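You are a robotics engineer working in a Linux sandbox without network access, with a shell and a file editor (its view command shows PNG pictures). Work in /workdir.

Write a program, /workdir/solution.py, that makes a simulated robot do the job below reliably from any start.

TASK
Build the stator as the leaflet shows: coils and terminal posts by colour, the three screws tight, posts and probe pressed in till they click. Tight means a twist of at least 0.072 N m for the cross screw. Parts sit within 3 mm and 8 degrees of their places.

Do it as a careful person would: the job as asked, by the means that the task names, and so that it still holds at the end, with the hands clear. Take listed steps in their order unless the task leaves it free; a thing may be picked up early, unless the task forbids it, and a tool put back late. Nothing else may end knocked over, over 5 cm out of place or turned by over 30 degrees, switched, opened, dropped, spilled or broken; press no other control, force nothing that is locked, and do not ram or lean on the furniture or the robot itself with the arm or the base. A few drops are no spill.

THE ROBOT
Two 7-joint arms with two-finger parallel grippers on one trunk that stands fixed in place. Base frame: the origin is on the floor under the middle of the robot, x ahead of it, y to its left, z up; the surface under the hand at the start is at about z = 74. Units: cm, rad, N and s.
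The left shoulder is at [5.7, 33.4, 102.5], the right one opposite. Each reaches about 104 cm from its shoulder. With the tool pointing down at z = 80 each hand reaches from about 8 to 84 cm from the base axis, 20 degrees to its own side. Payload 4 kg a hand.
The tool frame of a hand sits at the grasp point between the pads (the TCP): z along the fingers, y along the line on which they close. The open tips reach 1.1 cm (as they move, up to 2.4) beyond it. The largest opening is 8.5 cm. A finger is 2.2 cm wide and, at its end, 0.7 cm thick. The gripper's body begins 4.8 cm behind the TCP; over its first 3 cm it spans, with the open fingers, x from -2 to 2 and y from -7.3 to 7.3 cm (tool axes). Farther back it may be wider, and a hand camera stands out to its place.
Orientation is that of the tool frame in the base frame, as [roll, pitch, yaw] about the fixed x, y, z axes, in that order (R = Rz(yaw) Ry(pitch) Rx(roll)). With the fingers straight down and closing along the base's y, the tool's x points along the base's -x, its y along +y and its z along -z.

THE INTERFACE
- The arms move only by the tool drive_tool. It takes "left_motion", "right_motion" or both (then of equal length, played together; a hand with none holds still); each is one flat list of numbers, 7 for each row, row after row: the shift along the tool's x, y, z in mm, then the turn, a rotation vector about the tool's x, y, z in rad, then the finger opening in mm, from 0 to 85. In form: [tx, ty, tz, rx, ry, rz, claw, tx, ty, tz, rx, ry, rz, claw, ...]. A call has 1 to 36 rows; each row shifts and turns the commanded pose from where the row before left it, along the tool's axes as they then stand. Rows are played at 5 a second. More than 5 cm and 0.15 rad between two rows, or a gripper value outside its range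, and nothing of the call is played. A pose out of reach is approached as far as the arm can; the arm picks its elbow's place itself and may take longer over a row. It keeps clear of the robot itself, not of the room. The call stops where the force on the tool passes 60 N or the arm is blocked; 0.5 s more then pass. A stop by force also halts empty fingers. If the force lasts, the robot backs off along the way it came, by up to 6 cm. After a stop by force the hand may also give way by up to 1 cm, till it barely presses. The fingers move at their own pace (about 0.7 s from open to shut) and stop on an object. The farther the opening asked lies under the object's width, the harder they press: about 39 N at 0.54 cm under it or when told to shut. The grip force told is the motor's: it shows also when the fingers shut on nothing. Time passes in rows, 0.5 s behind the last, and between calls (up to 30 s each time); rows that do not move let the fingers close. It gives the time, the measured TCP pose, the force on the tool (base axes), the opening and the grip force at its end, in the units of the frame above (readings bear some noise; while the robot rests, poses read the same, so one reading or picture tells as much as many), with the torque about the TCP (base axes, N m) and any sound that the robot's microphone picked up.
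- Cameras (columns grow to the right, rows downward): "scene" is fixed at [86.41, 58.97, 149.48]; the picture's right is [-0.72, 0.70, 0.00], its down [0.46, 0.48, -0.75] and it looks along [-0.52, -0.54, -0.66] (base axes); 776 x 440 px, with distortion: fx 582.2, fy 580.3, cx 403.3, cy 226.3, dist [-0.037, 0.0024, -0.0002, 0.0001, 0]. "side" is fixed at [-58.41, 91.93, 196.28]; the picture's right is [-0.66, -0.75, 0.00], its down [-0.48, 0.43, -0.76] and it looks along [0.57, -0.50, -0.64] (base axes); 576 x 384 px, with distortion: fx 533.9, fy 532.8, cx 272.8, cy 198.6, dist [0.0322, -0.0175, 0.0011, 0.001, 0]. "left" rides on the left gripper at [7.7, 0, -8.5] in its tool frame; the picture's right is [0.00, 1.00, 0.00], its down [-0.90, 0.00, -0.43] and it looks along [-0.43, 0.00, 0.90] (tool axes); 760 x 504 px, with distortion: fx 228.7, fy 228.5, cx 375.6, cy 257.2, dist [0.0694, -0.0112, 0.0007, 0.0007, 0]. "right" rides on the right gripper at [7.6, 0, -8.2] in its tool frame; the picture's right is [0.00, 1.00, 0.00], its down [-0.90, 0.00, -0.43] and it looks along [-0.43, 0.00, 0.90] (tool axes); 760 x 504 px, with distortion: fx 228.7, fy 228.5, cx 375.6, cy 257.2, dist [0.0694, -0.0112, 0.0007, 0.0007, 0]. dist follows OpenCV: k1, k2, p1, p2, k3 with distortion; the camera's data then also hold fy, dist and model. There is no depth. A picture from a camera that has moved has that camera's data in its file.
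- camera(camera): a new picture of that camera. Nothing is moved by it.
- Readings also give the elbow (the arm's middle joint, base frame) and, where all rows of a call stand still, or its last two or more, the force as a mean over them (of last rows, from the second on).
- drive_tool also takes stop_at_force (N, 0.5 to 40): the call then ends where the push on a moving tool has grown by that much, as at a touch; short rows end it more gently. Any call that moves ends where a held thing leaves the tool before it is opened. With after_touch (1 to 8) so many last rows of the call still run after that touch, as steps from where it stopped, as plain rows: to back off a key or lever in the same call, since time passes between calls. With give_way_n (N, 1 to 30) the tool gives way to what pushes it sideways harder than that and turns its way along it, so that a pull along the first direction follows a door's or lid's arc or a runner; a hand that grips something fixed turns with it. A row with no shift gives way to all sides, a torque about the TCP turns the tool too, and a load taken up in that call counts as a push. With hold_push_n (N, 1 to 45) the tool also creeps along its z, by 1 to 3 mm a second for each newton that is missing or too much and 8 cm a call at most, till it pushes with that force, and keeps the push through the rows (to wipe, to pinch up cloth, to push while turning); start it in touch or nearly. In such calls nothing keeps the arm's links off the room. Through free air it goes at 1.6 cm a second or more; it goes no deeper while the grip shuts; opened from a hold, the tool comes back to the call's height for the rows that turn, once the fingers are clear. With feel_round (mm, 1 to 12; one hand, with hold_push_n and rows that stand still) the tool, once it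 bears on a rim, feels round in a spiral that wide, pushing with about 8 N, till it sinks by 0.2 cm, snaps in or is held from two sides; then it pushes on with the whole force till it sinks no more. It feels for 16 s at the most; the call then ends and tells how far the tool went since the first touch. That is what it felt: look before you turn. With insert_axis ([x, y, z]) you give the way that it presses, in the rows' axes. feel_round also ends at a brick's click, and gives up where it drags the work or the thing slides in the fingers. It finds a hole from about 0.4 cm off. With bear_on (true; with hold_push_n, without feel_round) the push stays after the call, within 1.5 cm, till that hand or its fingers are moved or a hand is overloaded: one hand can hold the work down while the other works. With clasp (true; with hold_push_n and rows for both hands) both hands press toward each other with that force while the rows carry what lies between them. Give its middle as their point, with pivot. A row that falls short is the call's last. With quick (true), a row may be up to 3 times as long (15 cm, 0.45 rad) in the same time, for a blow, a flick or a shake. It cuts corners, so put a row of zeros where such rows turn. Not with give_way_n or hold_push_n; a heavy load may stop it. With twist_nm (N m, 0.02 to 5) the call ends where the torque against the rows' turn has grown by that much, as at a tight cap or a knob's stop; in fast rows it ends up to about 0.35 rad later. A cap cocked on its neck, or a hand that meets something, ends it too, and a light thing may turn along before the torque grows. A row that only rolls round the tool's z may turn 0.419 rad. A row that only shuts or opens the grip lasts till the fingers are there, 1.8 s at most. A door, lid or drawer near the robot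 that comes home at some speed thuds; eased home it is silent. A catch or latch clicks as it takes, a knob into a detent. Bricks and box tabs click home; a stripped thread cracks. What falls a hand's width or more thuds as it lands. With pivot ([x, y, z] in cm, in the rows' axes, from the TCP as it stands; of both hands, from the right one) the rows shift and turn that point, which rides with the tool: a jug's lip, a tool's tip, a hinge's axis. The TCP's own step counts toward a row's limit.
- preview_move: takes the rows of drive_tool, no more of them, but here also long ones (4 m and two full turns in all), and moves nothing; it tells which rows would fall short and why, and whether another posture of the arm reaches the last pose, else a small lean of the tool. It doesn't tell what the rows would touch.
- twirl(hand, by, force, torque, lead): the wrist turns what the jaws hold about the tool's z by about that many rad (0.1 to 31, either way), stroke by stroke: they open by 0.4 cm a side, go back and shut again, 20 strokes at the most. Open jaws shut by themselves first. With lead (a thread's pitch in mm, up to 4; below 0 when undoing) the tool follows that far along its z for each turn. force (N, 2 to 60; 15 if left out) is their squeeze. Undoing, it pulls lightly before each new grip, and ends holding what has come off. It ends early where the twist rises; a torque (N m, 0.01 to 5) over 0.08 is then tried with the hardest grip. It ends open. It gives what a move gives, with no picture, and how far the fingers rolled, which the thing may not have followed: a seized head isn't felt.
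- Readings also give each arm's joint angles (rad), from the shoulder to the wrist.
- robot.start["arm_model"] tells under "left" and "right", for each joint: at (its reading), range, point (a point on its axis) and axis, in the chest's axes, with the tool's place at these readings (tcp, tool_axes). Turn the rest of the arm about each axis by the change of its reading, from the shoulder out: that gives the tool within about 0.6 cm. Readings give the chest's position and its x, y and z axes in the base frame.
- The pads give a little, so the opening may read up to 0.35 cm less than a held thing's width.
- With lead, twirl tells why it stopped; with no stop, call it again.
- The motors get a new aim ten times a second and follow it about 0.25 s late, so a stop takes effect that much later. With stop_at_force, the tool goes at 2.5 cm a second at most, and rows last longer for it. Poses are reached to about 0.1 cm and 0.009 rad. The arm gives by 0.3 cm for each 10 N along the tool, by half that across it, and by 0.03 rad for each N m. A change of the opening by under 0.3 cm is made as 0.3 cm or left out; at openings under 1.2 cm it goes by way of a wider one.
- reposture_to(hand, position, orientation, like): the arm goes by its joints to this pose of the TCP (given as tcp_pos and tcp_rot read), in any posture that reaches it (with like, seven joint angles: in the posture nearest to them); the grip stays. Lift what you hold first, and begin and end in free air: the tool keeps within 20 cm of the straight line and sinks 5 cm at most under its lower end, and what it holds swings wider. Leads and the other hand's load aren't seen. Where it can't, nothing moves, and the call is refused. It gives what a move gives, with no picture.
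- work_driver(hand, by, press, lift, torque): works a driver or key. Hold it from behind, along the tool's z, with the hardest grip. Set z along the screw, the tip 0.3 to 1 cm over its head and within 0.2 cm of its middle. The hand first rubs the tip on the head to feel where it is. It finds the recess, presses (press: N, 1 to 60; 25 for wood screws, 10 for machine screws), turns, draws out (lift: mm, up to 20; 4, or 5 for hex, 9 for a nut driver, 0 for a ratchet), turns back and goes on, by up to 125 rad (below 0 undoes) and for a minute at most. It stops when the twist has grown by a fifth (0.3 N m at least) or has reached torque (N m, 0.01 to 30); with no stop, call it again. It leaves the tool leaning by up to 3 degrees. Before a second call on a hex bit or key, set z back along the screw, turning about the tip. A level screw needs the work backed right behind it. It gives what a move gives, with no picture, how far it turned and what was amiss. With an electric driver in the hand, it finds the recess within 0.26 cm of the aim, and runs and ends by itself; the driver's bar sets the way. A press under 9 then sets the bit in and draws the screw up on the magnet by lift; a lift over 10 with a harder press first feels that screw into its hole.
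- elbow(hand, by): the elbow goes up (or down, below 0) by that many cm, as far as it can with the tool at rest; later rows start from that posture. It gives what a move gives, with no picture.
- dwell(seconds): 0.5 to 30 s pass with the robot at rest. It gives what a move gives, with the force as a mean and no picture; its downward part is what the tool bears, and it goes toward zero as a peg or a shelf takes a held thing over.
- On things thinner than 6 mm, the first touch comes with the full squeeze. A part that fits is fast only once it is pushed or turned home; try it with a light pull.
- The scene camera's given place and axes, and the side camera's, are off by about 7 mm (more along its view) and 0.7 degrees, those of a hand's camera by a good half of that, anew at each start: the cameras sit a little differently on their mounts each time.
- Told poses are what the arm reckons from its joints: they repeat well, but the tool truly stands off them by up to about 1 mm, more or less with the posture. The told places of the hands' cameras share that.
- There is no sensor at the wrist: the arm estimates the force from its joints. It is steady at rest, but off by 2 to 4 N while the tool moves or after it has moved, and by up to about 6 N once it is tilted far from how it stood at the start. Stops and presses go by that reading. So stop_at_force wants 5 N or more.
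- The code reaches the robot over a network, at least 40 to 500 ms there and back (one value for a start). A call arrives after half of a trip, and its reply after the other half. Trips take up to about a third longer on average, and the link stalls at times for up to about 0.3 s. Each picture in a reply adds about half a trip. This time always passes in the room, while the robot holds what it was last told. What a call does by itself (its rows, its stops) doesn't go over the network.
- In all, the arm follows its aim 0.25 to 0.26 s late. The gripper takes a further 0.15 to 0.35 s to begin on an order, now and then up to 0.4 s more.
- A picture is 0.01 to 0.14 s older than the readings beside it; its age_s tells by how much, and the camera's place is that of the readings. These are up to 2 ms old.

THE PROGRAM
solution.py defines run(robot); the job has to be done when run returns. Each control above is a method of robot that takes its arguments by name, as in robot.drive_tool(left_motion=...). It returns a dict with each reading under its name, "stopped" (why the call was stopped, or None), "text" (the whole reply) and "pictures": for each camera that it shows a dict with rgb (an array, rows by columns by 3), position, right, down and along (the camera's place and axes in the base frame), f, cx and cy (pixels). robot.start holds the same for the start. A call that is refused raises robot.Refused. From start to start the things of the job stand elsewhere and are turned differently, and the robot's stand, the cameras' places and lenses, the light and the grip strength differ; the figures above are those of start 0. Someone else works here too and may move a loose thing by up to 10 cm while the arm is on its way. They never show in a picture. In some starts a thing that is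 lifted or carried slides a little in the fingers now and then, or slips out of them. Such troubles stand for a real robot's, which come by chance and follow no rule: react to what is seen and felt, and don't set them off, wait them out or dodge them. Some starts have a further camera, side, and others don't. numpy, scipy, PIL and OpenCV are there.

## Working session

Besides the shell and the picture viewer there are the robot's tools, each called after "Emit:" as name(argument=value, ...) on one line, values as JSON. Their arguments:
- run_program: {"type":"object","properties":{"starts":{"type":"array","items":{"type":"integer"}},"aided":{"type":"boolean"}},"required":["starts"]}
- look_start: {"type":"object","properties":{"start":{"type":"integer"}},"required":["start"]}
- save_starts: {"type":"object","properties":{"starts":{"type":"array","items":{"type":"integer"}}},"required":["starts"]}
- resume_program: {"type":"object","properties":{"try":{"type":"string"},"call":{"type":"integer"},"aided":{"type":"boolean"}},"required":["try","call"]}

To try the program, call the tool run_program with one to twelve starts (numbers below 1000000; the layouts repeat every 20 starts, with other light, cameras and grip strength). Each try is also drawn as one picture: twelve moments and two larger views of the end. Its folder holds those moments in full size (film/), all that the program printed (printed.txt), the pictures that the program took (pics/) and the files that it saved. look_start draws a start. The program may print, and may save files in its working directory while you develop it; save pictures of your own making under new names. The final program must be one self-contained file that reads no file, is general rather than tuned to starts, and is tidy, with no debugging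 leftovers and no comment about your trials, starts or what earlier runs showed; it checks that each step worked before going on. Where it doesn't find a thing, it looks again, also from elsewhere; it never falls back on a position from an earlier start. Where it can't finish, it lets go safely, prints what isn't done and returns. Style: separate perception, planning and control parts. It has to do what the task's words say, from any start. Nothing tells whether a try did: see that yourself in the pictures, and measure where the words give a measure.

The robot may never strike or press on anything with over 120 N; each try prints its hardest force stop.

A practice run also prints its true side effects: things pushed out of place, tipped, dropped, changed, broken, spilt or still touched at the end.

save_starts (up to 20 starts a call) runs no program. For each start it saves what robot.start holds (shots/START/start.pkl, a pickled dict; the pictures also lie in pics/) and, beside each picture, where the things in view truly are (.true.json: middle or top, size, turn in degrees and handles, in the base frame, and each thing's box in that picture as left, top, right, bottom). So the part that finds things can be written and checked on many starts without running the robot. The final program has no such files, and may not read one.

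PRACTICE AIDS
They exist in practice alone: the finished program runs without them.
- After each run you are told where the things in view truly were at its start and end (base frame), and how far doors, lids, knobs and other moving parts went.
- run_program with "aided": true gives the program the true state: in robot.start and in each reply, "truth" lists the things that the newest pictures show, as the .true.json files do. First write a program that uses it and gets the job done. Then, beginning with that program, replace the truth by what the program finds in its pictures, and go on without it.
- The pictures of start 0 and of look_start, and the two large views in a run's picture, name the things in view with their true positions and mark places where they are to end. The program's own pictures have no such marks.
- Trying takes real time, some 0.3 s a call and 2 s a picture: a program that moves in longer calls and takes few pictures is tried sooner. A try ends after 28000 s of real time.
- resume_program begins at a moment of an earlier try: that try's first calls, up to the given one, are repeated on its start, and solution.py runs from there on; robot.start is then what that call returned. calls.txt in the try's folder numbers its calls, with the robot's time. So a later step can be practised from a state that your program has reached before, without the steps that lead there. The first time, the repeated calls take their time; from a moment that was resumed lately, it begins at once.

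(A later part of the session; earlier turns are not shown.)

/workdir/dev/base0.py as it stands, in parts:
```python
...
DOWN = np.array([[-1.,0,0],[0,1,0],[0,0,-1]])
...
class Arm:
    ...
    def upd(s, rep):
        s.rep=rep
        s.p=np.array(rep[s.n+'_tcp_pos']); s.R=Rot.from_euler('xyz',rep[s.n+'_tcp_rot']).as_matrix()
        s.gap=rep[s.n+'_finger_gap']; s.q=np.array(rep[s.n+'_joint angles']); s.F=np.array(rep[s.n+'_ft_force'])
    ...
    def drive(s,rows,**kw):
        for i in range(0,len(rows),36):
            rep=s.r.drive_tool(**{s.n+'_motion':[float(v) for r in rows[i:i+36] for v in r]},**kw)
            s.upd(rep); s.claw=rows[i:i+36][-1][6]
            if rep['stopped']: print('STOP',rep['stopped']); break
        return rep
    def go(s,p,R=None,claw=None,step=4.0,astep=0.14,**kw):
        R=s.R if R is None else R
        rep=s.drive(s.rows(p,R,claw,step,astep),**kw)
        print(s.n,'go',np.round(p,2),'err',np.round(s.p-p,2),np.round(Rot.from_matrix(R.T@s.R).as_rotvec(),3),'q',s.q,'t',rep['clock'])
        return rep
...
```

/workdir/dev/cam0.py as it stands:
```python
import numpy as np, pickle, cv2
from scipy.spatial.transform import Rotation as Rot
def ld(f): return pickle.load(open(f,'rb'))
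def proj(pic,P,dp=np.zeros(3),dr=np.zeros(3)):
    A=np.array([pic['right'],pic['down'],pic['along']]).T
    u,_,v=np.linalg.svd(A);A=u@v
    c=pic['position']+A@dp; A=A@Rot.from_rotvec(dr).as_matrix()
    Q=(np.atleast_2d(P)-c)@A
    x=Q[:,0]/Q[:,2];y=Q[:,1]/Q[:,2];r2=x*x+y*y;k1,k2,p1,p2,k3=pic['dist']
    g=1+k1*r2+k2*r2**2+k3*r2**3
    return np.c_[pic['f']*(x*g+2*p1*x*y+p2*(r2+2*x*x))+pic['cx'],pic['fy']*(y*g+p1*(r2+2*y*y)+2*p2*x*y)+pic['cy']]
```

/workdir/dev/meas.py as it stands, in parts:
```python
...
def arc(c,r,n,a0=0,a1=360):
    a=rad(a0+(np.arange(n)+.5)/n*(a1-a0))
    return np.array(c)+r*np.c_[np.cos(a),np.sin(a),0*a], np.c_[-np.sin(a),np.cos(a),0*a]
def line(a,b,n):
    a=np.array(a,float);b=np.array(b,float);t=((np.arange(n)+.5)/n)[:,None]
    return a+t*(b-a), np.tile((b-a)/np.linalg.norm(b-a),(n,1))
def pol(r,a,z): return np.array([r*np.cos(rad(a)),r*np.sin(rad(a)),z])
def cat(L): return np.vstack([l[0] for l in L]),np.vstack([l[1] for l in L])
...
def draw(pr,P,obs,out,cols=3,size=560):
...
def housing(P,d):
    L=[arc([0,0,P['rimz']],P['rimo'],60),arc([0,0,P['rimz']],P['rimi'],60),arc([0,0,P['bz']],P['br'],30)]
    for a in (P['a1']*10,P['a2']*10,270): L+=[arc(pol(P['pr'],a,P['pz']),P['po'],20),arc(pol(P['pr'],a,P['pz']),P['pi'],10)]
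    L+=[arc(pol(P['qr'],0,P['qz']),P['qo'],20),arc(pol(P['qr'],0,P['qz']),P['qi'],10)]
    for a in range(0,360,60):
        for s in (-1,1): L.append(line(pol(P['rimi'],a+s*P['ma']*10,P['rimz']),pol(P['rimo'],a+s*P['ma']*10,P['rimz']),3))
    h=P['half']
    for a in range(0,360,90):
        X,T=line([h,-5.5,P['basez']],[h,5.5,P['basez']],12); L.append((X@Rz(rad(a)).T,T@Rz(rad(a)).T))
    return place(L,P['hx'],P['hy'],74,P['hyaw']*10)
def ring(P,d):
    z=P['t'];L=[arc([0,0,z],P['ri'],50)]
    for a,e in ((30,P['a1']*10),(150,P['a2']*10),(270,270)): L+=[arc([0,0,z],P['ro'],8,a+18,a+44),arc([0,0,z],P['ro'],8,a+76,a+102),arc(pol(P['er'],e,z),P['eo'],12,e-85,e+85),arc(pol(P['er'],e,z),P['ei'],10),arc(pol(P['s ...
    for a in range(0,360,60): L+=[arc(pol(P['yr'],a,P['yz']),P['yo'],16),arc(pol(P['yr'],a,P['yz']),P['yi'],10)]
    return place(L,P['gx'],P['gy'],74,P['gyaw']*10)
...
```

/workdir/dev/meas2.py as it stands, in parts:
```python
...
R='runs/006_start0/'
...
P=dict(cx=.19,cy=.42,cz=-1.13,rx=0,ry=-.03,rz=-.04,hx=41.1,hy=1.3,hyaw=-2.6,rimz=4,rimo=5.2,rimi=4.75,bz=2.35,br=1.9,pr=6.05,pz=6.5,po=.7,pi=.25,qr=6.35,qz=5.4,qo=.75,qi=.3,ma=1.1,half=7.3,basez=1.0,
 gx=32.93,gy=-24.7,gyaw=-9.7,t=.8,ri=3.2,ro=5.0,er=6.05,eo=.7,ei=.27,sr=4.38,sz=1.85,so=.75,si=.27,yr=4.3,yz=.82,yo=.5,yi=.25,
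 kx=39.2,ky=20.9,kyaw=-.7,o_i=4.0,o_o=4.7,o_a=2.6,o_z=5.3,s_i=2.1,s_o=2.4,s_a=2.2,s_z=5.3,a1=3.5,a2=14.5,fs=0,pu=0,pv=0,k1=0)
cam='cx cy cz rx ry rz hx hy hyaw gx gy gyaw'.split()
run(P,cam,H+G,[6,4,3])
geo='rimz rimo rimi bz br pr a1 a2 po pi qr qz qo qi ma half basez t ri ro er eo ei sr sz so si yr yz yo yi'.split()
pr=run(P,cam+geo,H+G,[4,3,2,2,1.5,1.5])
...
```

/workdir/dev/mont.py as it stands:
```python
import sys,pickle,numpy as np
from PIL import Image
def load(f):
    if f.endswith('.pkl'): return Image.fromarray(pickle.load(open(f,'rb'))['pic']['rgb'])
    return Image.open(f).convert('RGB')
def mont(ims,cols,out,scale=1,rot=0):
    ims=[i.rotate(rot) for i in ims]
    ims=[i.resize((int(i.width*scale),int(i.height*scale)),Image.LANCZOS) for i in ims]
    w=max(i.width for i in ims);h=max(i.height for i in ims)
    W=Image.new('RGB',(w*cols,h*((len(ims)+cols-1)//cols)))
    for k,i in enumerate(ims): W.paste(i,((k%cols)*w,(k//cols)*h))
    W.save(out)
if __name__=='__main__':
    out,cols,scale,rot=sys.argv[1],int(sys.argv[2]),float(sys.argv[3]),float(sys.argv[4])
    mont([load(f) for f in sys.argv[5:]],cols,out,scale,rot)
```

View /workdir/tmp/a.png

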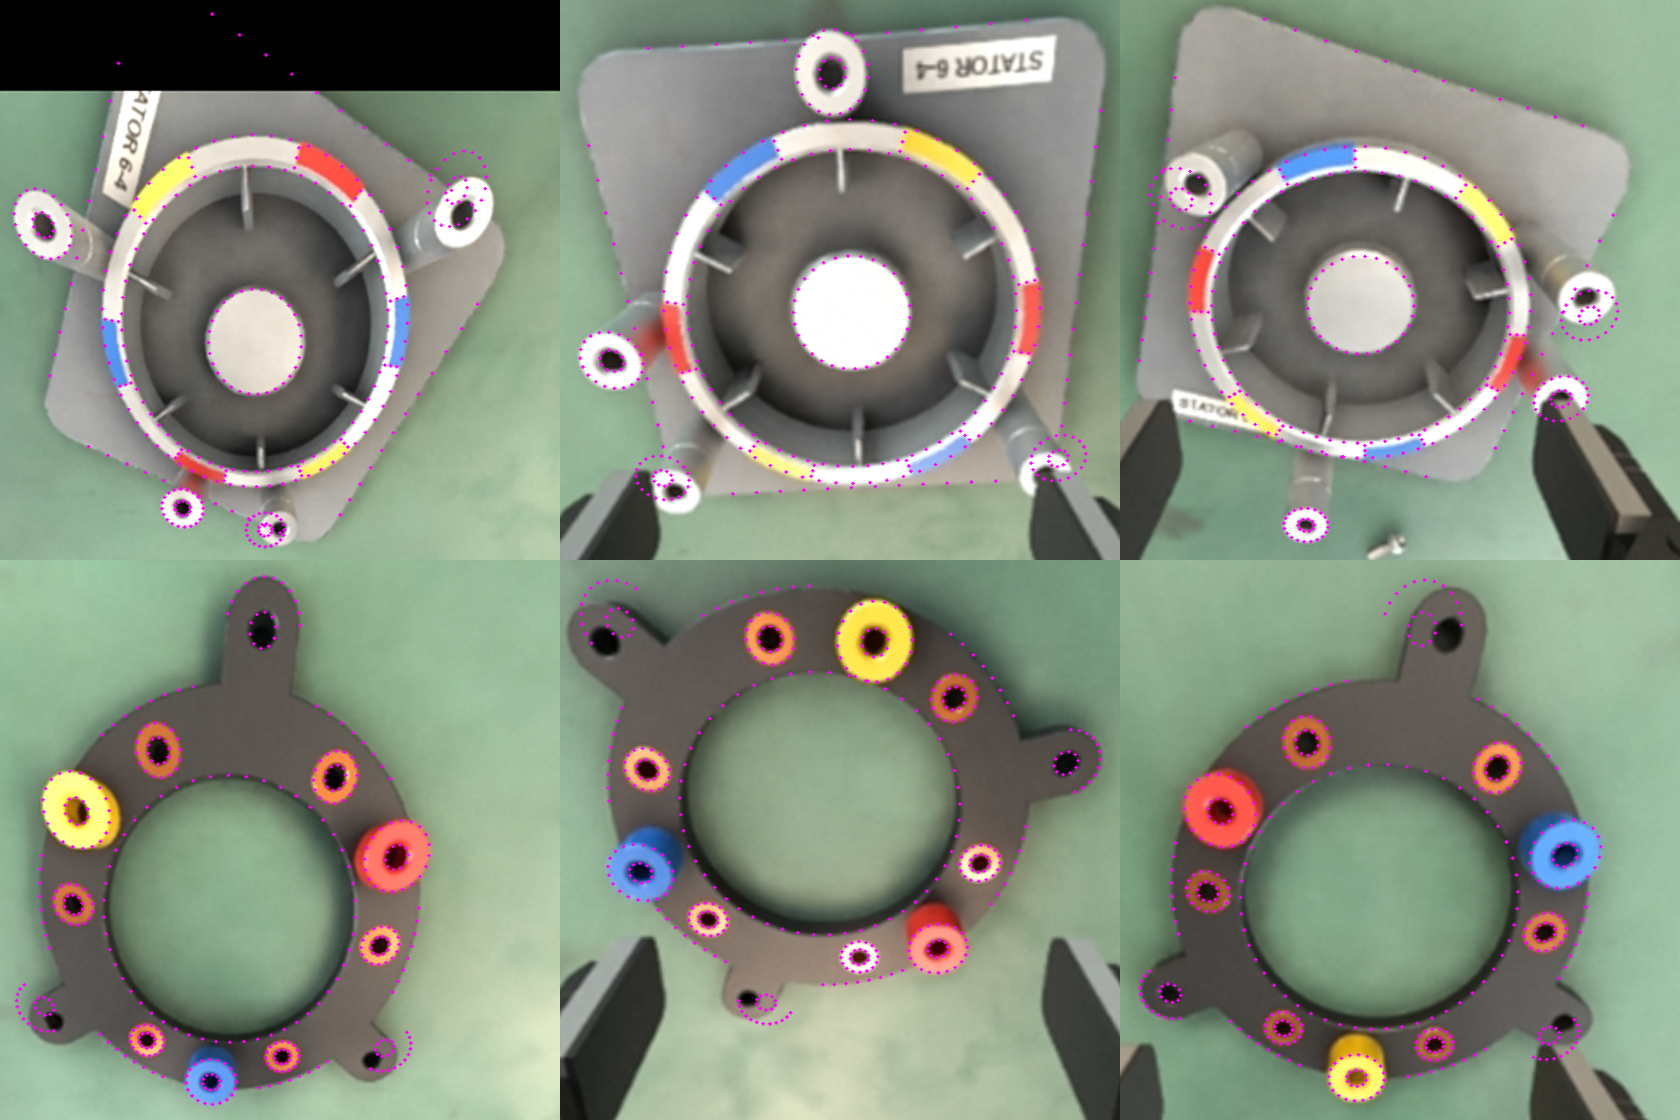

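```bash
cd /workdir && python3 - <<'E'
s=open('dev/meas.py').read()
s=s.replace("for a in (30,150,270): L+=[arc(pol(P['pr']","for a in (P['a1']*10,P['a2']*10,270): L+=[arc(pol(P['pr']")
s=s.replace("for a in (30,150,270): L+=[arc([0,0,z],P['ro'],8,a+14,a+44),arc([0,0,z],P['ro'],8,a+76,a+106),arc(pol(P['er'],a,z),P['eo'],12,a-85,a+85),arc(pol(P['er'],a,z),P['ei'],10)","for a,e in ((30,P['a1']*10),(150,P['a2']*10),(270,270)): L+=[arc([0,0,z],P['ro'],8,a+18,a+44),arc([0,0,z],P['ro'],8,a+76,a+102),arc(pol(P['er'],e,z),P['eo'],12,e-85,e+85),arc(pol(P['er'],e,z),P['ei'],10)")
open('dev/meas.py','w').write(s)
s=open('dev/meas2.py').read()
s=s.replace("fs=0,","a1=3.5,a2=14.5,fs=0,").replace("pr pz po","pr a1 a2 po")
open('dev/meas2.py','w').write(s)
E
python3 dev/meas2.py; python3 -c "
import sys; sys.path.insert(0,'dev')
from mont import *
mont([load(f'shots/{s}/pics/000_right.png').crop((60,0,700,400)) for s in range(1,13)],3,'tmp/a.png',1)"
```

```text
med res 0.5986551951045214 n 4986 5292
{'cx': 0.211, 'cy': 0.384, 'cz': -1.104, 'rx': -0.0, 'ry': -0.032, 'rz': -0.044, 'hx': 41.054, 'hy': 1.275, 'hyaw': -2.627, 'gx': 32.935, 'gy': -24.71, 'gyaw': -9.703}
med res 0.2728583124024156 n 4929 5292
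{'cx': 0.193, 'cy': 0.391, 'cz': -1.2, 'rx': -0.003, 'ry': -0.021, 'rz': -0.048, 'hx': 41.052, 'hy': 1.273, 'hyaw': -2.621, 'gx': 32.931, 'gy': -24.709, 'gyaw': -9.695, 'rimz': 3.87, 'rimo': 5.316, 'rimi': 4.661, 'bz': 2.566, 'br': 1.797, 'pr': 6.087, 'a1': 3.49, 'a2': 14.499, 'po': 0.696, 'pi': 0.263, 'qr': 6.305, 'qz': 5.445, 'qo': 0.797, 'qi': 0.303, 'ma': 1.189, 'half': 7.284, 'basez': 1.24, 't': 0.737, 'ri': 3.517, 'ro': 5.224, 'er': 6.133, 'eo': 0.797, 'ei': 0.285, 'sr': 4.416, 'sz': 1.858, 'so': 0.759, 'si': 0.267, 'yr': 4.315, 'yz': 0.817, 'yo': 0.526, 'yi': 0.256}
med res 0.27071786497597744 n 4924 5292
{'cx': 0.188, 'cy': 0.39, 'cz': -1.213, 'rx': -0.017, 'ry': -0.042, 'rz': -0.046, 'hx': 41.052, 'hy': 1.273, 'hyaw': -2.623, 'gx': 32.93, 'gy': -24.709, 'gyaw': -9.697, 'rimz': 3.874, 'rimo': 5.311, 'rimi': 4.658, 'bz': 2.561, 'br': 1.798, 'pr': 6.085, 'a1': 3.492, 'a2': 14.498, 'po': 0.696, 'pi': 0.261, 'qr': 6.305, 'qz': 5.443, 'qo': 0.798, 'qi': 0.305, 'ma': 1.188, 'half': 7.28, 'basez': 1.248, 't': 0.734, 'ri': 3.516, 'ro': 5.223, 'er': 6.134, 'eo': 0.797, 'ei': 0.285, 'sr': 4.415, 'sz': 1.859, 'so': 0.759, 'si': 0.267, 'yr': 4.313, 'yz': 0.818, 'yo': 0.526, 'yi': 0.256, 'fs': 0.016, 'pu': -0.061, 'pv': 0.032, 'k1': -0.026}
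med res 0.8511376621728541 n 418 432
{'kx': 39.153, 'ky': 20.826, 'kyaw': -0.678}
med res 0.2652357016416498 n 428 432
{'kx': 39.283, 'ky': 20.853, 'kyaw': -0.691, 'o_i': 3.886, 'o_o': 4.639, 'o_a': 2.66, 'o_z': 5.168, 's_i': 2.034, 's_o': 2.356, 's_a': 2.452, 's_z': 4.947}
```

View /workdir/tmp/a.png

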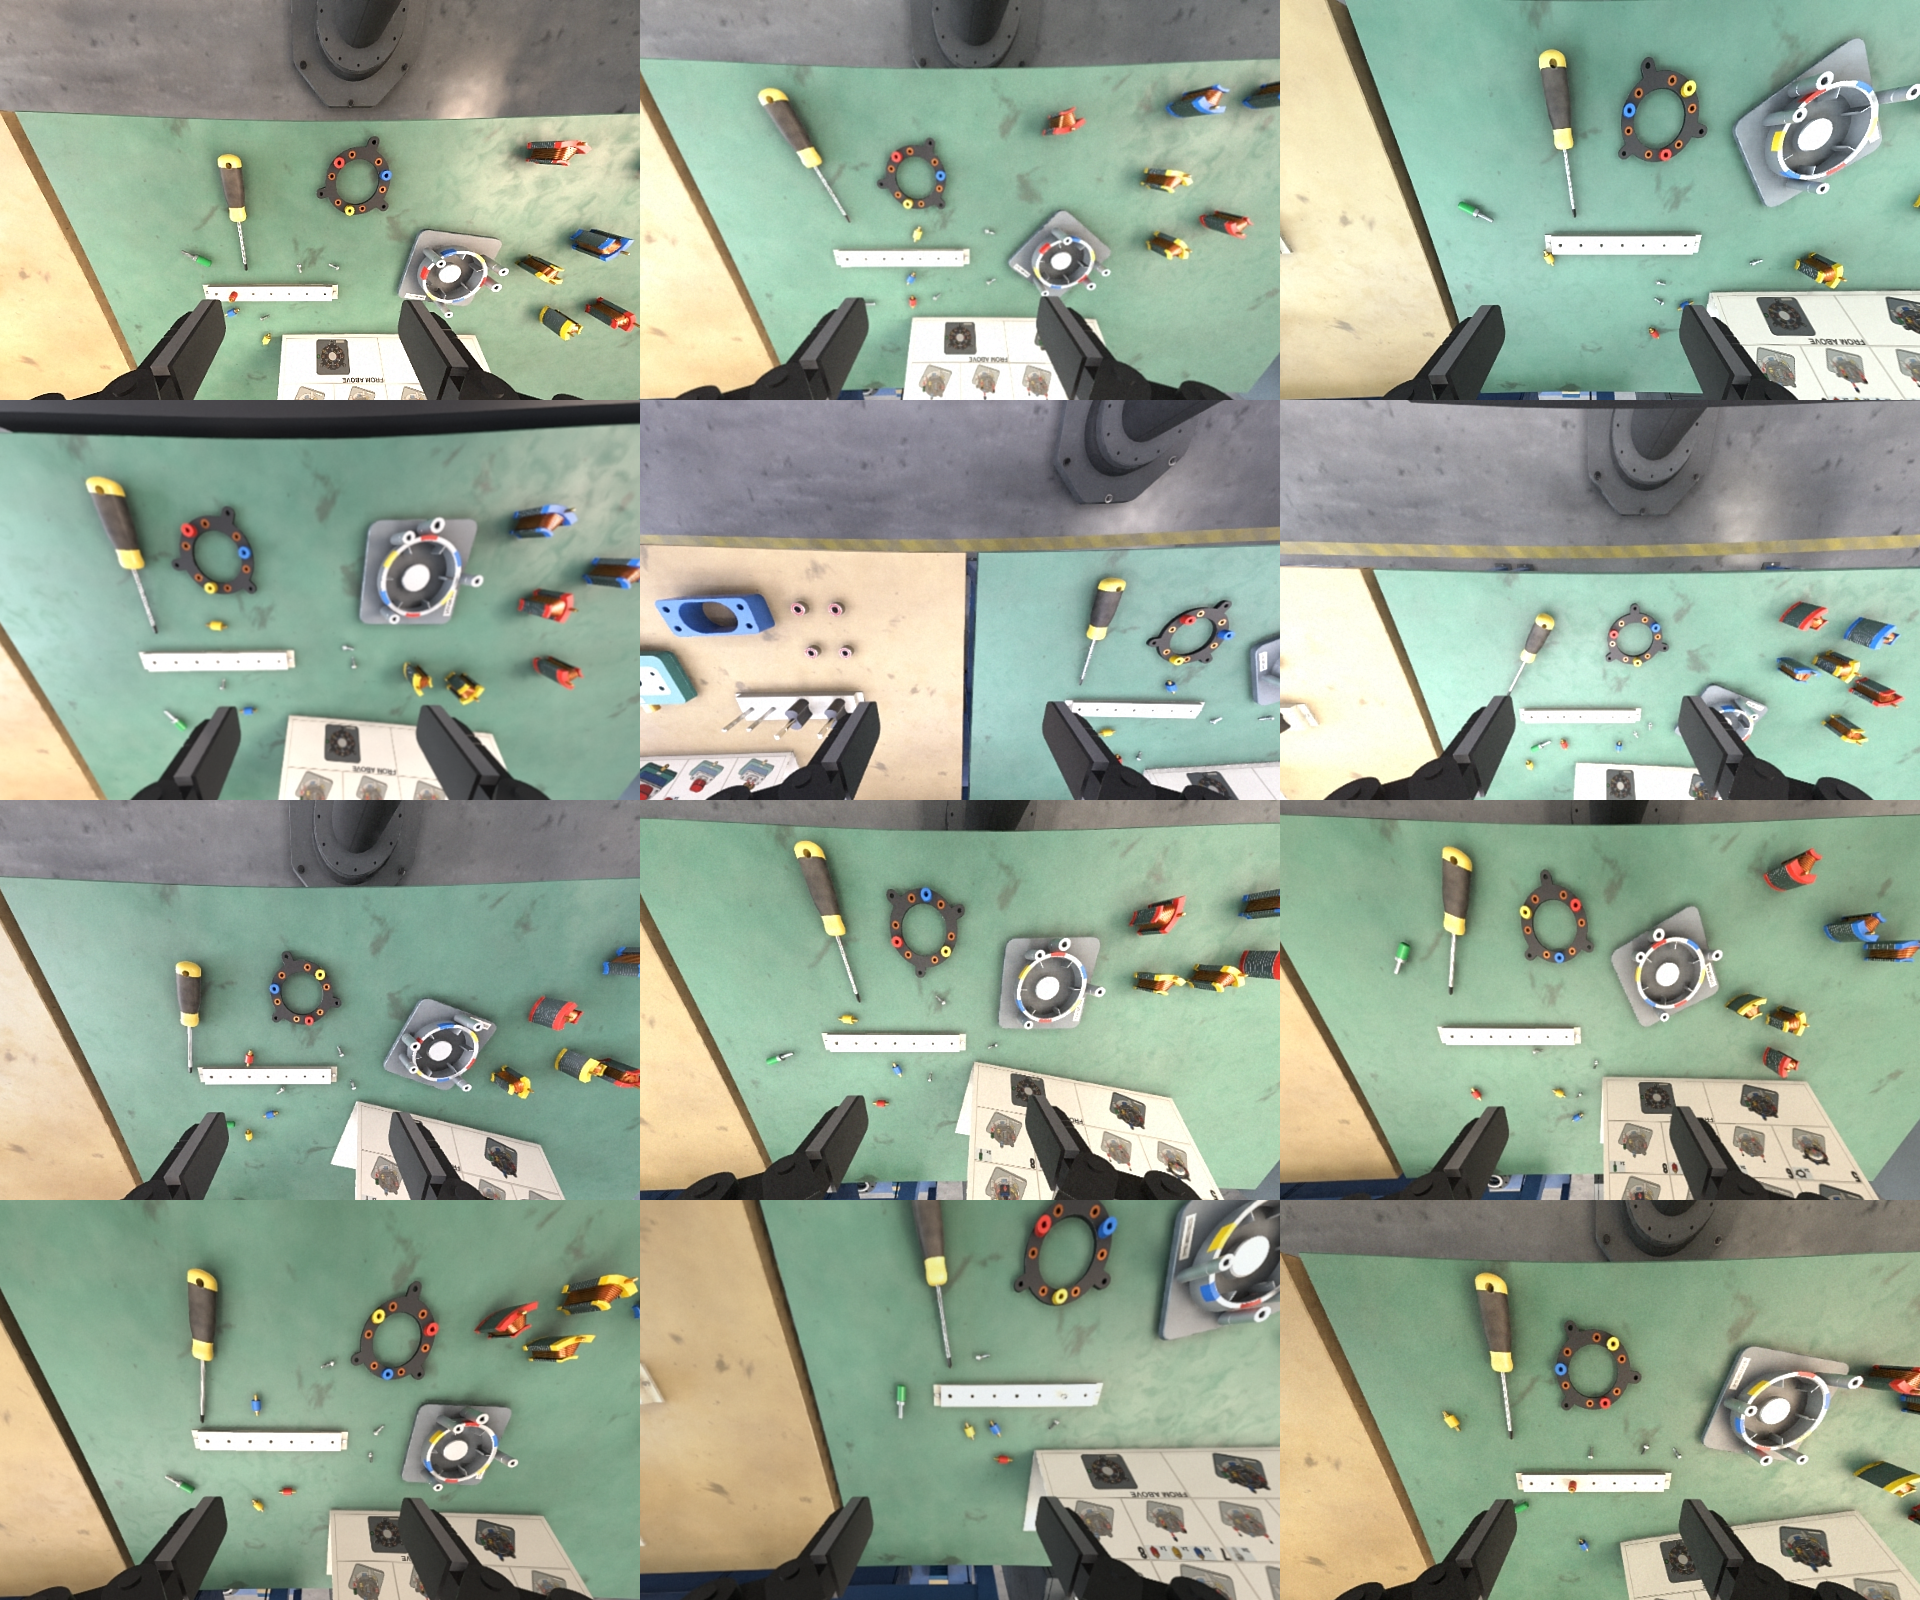

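```bash
cd /workdir
cat dev/base0.py > solution.py; cat >> solution.py <<'E'
def run(robot):
    L=Arm(robot,'left');R=Arm(robot,'right')
    q0=R.q.copy()
    R.go([42,-48,84],DOWN,claw=0)
    for d in (0,0,0,.2,.2,.2,.2,.2,-.2,-.2,-.2,-.2,.5,-.5,1,-1):
        rep=R.drive([[d,0,0,0,0,0,0]]); print('x',d,R.p,rep['right_tcp_rot'],R.F,rep['clock'])
    for d in (.3,.3,-.3,-.3):
        rep=R.drive([[0,d,0,0,0,0,0]]); print('y',d,R.p,rep['right_tcp_rot'],R.F)
    R.go([42,-48,77],DOWN)
    for i in range(16):
        rep=R.drive([[0,0,.7,0,0,0,0],[0]*7,[0]*7]); print('z',R.p,R.F,R.gap)
    R.go([42,-48,78],DOWN)
    rep=R.drive([[0,0,1,0,0,0,0]]*25,stop_at_force=5); print(R.p,R.F,[ (k,v) for k,v in rep.items() if k not in robot.start])
    rep=R.drive([[0]*7]); print(R.p,R.F)
    R.go([42,-48,90],DOWN,claw=85)
    for like in (q0,[0.5,0.4,0.3,1.4,-0.1,1.4,2.6],[-.2,1.0,-1.6,1.6,1.0,1.6,1.7]):
        t=time.time()
        rep=robot.reposture_to(hand='right',position=[44.2,-12.7,108.5],orientation=[np.pi,0,np.pi],like=list(map(float,like))); R.upd(rep)
        print(R.p,R.q,rep['clock'],rep['stopped'],time.time()-t,[ (k,v) for k,v in rep.items() if k not in robot.start])
E
```

```text
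(no output)
```

Emit:
run_program(starts=[0], aided=true)

```text
start 0: the program ran to its end; ended at 58 s after 45 calls; force stops 0; side effects: none; picture: runs/007_start0/film.png
truly, at the start (base frame, cm): stator housing middle [41.1, 1.2, 77.3], turned -26.0 degrees; red stator coil middle [33.6, 17.3, 77.1], turned 15.0 degrees; yellow stator coil middle [57.7, 25.6, 77.1], turned -81.0 degrees; blue stator coil middle [33.5, 44.4, 77.1], turned 132.0 degrees; red stator coil middle [48.4, 30.8, 77.1], turned 9.0 degrees; yellow stator coil middle [42.5, 20.5, 77.1], turned -7.0 degrees; blue stator coil middle [33.8, 27.3, 77.1], turned 22.0 degrees; connection ring middle [32.1, -24.6, 74.9], turned -97.0 degrees; cross screw middle [39.9, -12.3, 74.3], turned 153.0 degrees; cross screw middle [61.2, -3.8, 74.3], turned -24.0 degrees; cross screw middle [59.2, -7.5, 74.4], turned 104.0 degrees; red terminal post middle [53.0, -31.6, 76.1], turned -90.0 degrees; yellow terminal post middle [53.0, -35.2, 76.1], turned -90.0 degrees; blue terminal post middle [56.1, -16.5, 74.7], turned 87.0 degrees; temperature probe middle [57.9, -25.8, 74.7], turned 16.0 degrees; leaflet middle [77.1, -10.8, 87.3], turned -82.0 degrees
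truly, at the end (base frame, cm): stator housing middle [41.1, 1.2, 77.3], turned -26.0 degrees; red stator coil middle [33.6, 17.3, 77.1], turned 15.0 degrees; yellow stator coil middle [57.7, 25.6, 77.1], turned -81.0 degrees; blue stator coil middle [33.5, 44.4, 77.1], turned 132.0 degrees; red stator coil middle [48.4, 30.8, 77.1], turned 9.0 degrees; yellow stator coil middle [42.5, 20.5, 77.1], turned -7.0 degrees; blue stator coil middle [33.8, 27.3, 77.1], turned 22.0 degrees; connection ring middle [32.1, -24.6, 74.9], turned -97.0 degrees; cross screw middle [39.9, -12.3, 74.3], turned 153.0 degrees; cross screw middle [61.2, -3.8, 74.3], turned -24.0 degrees; cross screw middle [59.2, -7.5, 74.4], turned 104.0 degrees; red terminal post middle [53.0, -31.6, 76.1], turned -90.0 degrees; yellow terminal post middle [53.0, -35.2, 76.1], turned -90.0 degrees; blue terminal post middle [56.1, -16.5, 74.7], turned 87.0 degrees; temperature probe middle [57.9, -25.8, 74.7], turned 16.0 degrees; leaflet middle [77.1, -10.8, 87.3], turned -82.0 degrees
.7
x 0.5 [ 41.93 -48.03  84.01] [-3.141, -0.003, 3.141] [ 1.4  0.2 -0.6] 13.5
x -0.5 [ 41.94 -48.03  84.02] [-3.141, -0.003, 3.141] [ 1.4  0.1 -0.6] 14.3
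x 1 [ 41.75 -48.03  84.03] [-3.141, -0.003, 3.141] [ 1.2  0.4 -0.4] 15.1
x -1 [ 41.95 -48.03  84.02] [-3.141, -0.003, 3.141] [ 0.4  0.  -0.4] 15.9
y 0.3 [ 41.92 -48.05  84.04] [-3.141, -0.003, 3.141] [0.4 0.  0. ]
y 0.3 [ 41.92 -48.05  84.04] [-3.141, -0.003, 3.141] [0.4 0.  0. ]
y -0.3 [ 41.92 -48.05  84.03] [-3.141, -0.003, 3.141] [0.4 0.  0. ]
y -0.3 [ 41.92 -48.05  84.03] [-3.141, -0.003, 3.141] [ 0.4 -0.1 -0.1]
right go [ 42 -48  77] err [ 0.    0.06 -0.04] [-0.002 -0.005 -0.001] q [-0.892  0.789 -0.724  2.03   0.871  0.656  2.723] t 20.2
z [ 42.05 -48.    76.9 ] [ 0.5 -0.4 -1.2] 0.0
z [ 42.05 -48.01  76.91] [ 0.5 -0.4 -1.2] 0.0
z [ 42.04 -48.    76.82] [ 0.4 -0.5 -0.9] 0.0
z [ 42.02 -48.03  76.72] [ 0.4 -0.5 -0.9] 0.0
z [ 42.03 -48.04  76.72] [ 0.4 -0.5 -0.8] 0.0
z [ 42.02 -48.    76.6 ] [ 0.1 -0.5 -0.6] 0.0
z [ 42.01 -48.02  76.5 ] [ 0.1 -0.5 -0.4] 0.0
z [ 42.02 -48.01  76.4 ] [ 0.1 -0.3 -0.4] 0.0
z [ 42.03 -48.01  76.41] [ 0.1 -0.3 -0.4] 0.0
z [ 42.04 -48.03  76.36] [ 0.5 -0.9  1.1] 0.0
z [ 42.04 -48.03  76.36] [ 0.2 -0.7  2.4] 0.0
z [ 42.04 -48.03  76.35] [-0.2 -0.6  4.8] 0.0
z [ 42.04 -48.03  76.35] [-0.7 -0.5  7.2] 0.0
z [ 42.04 -48.03  76.35] [-0.8 -0.6  7.2] 0.0
z [ 42.04 -48.03  76.35] [-1.2 -0.5  9.6] 0.0
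z [ 42.04 -48.03  76.35] [-1.7 -0.4 12. ] 0.0
right go [ 42 -48  78] err [-0.04  0.08 -0.42] [-0.002  0.    -0.   ] q [-0.899  0.78  -0.74   2.025  0.853  0.677  2.737] t 40.6
STOP stopped in row 14 (right hand): the force on the tool changed by as much as was asked; the commanded pose now lies on the row's line, as far along as the tool got
[ 41.98 -47.96  76.36] [-0.1  0.5  1.5] [("right joints allow a turn about the tool's z of", [6.283, -0.698]), ('stopped in row 14 (right hand)', "the force on the tool changed by as much as was asked; the commanded pose now lies on the row's line, as far along as the tool got")]
[ 41.99 -47.96  76.36] [0.  0.5 0.9]
right go [ 42 -48  90] err [0.04 0.04 0.  ] [ 0.002 -0.005 -0.   ] q [-1.129  0.639 -1.11   1.895  0.674  1.035  2.869] t 46.4
[ 44.19 -12.67 108.5 ] [ 0.122  0.333 -0.531  1.377  0.171  1.473  2.494] 50.4 None 3.192202091217041 []
[ 44.21 -12.67 108.5 ] [ 0.586  0.288  0.141  1.391 -0.038  1.466  2.691] 52.9 None 1.7131097316741943 []
[ 44.22 -12.71 108.46] [-0.265  0.696 -1.51   1.36   0.7    1.695  2.016] 57.9 None 3.8055472373962402 []
```

```bash
cd /workdir; head -36 $(ls -d runs/* | tail -1)/printed.txt
```

```text
right go [ 42 -48  84] err [-0.02  0.    0.02] [-0.004  0.002 -0.002] q [-0.843  0.581 -0.628  1.972  0.49   0.747  3.065] t 2.8
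x 0 [ 41.96 -48.    84.  ] [-3.14, -0.002, 3.141] [1.1 0.7 0.2] 3.6
x 0 [ 41.96 -48.    84.  ] [-3.14, -0.002, 3.141] [1.2 0.7 0.2] 4.4
x 0 [ 41.96 -48.    84.  ] [-3.14, -0.002, 3.141] [1.2 0.7 0.2] 5.3
x 0.2 [ 41.95 -48.02  84.01] [-3.14, -0.002, 3.141] [1.3 0.5 0.2] 6.1
x 0.2 [ 41.94 -48.01  84.01] [-3.141, -0.002, 3.141] [1.5 0.5 0. ] 6.9
x 0.2 [ 41.95 -48.03  84.03] [-3.14, -0.002, 3.141] [1.4 0.4 0.1] 7.7
x 0.2 [ 41.91 -48.04  84.03] [-3.14, -0.002, 3.141] [1.7 0.5 0.1] 8.6
x 0.2 [ 41.89 -48.07  84.03] [-3.141, -0.002, 3.141] [1.9 0.2 0.1] 9.4
x -0.2 [ 41.9  -48.08  84.05] [-3.141, -0.002, 3.141] [ 1.7  0.  -0.5] 10.2
x -0.2 [ 41.91 -48.06  84.04] [-3.141, -0.002, 3.141] [ 1.7  0.5 -0.8] 11.0
x -0.2 [ 41.91 -48.06  84.02] [-3.141, -0.003, 3.141] [ 1.6  0.3 -0.5] 11.8
x -0.2 [ 41.95 -48.04  84.03] [-3.14, -0.002, 3.141] [ 1.3  0.2 -0.6] 12.7
x 0.5 [ 41.93 -48.03  84.01] [-3.141, -0.003, 3.141] [ 1.4  0.2 -0.6] 13.5
x -0.5 [ 41.94 -48.03  84.02] [-3.141, -0.003, 3.141] [ 1.4  0.1 -0.6] 14.3
x 1 [ 41.75 -48.03  84.03] [-3.141, -0.003, 3.141] [ 1.2  0.4 -0.4] 15.1
x -1 [ 41.95 -48.03  84.02] [-3.141, -0.003, 3.141] [ 0.4  0.  -0.4] 15.9
y 0.3 [ 41.92 -48.05  84.04] [-3.141, -0.003, 3.141] [0.4 0.  0. ]
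y 0.3 [ 41.92 -48.05  84.04] [-3.141, -0.003, 3.141] [0.4 0.  0. ]
y -0.3 [ 41.92 -48.05  84.03] [-3.141, -0.003, 3.141] [0.4 0.  0. ]
y -0.3 [ 41.92 -48.05  84.03] [-3.141, -0.003, 3.141] [ 0.4 -0.1 -0.1]
right go [ 42 -48  77] err [ 0.    0.06 -0.04] [-0.002 -0.005 -0.001] q [-0.892  0.789 -0.724  2.03   0.871  0.656  2.723] t 20.2
z [ 42.05 -48.    76.9 ] [ 0.5 -0.4 -1.2] 0.0
z [ 42.05 -48.01  76.91] [ 0.5 -0.4 -1.2] 0.0
z [ 42.04 -48.    76.82] [ 0.4 -0.5 -0.9] 0.0
z [ 42.02 -48.03  76.72] [ 0.4 -0.5 -0.9] 0.0
z [ 42.03 -48.04  76.72] [ 0.4 -0.5 -0.8] 0.0
z [ 42.02 -48.    76.6 ] [ 0.1 -0.5 -0.6] 0.0
z [ 42.01 -48.02  76.5 ] [ 0.1 -0.5 -0.4] 0.0
z [ 42.02 -48.01  76.4 ] [ 0.1 -0.3 -0.4] 0.0
z [ 42.03 -48.01  76.41] [ 0.1 -0.3 -0.4] 0.0
z [ 42.04 -48.03  76.36] [ 0.5 -0.9  1.1] 0.0
z [ 42.04 -48.03  76.36] [ 0.2 -0.7  2.4] 0.0
z [ 42.04 -48.03  76.35] [-0.2 -0.6  4.8] 0.0
z [ 42.04 -48.03  76.35] [-0.7 -0.5  7.2] 0.0
z [ 42.04 -48.03  76.35] [-0.8 -0.6  7.2] 0.0
```

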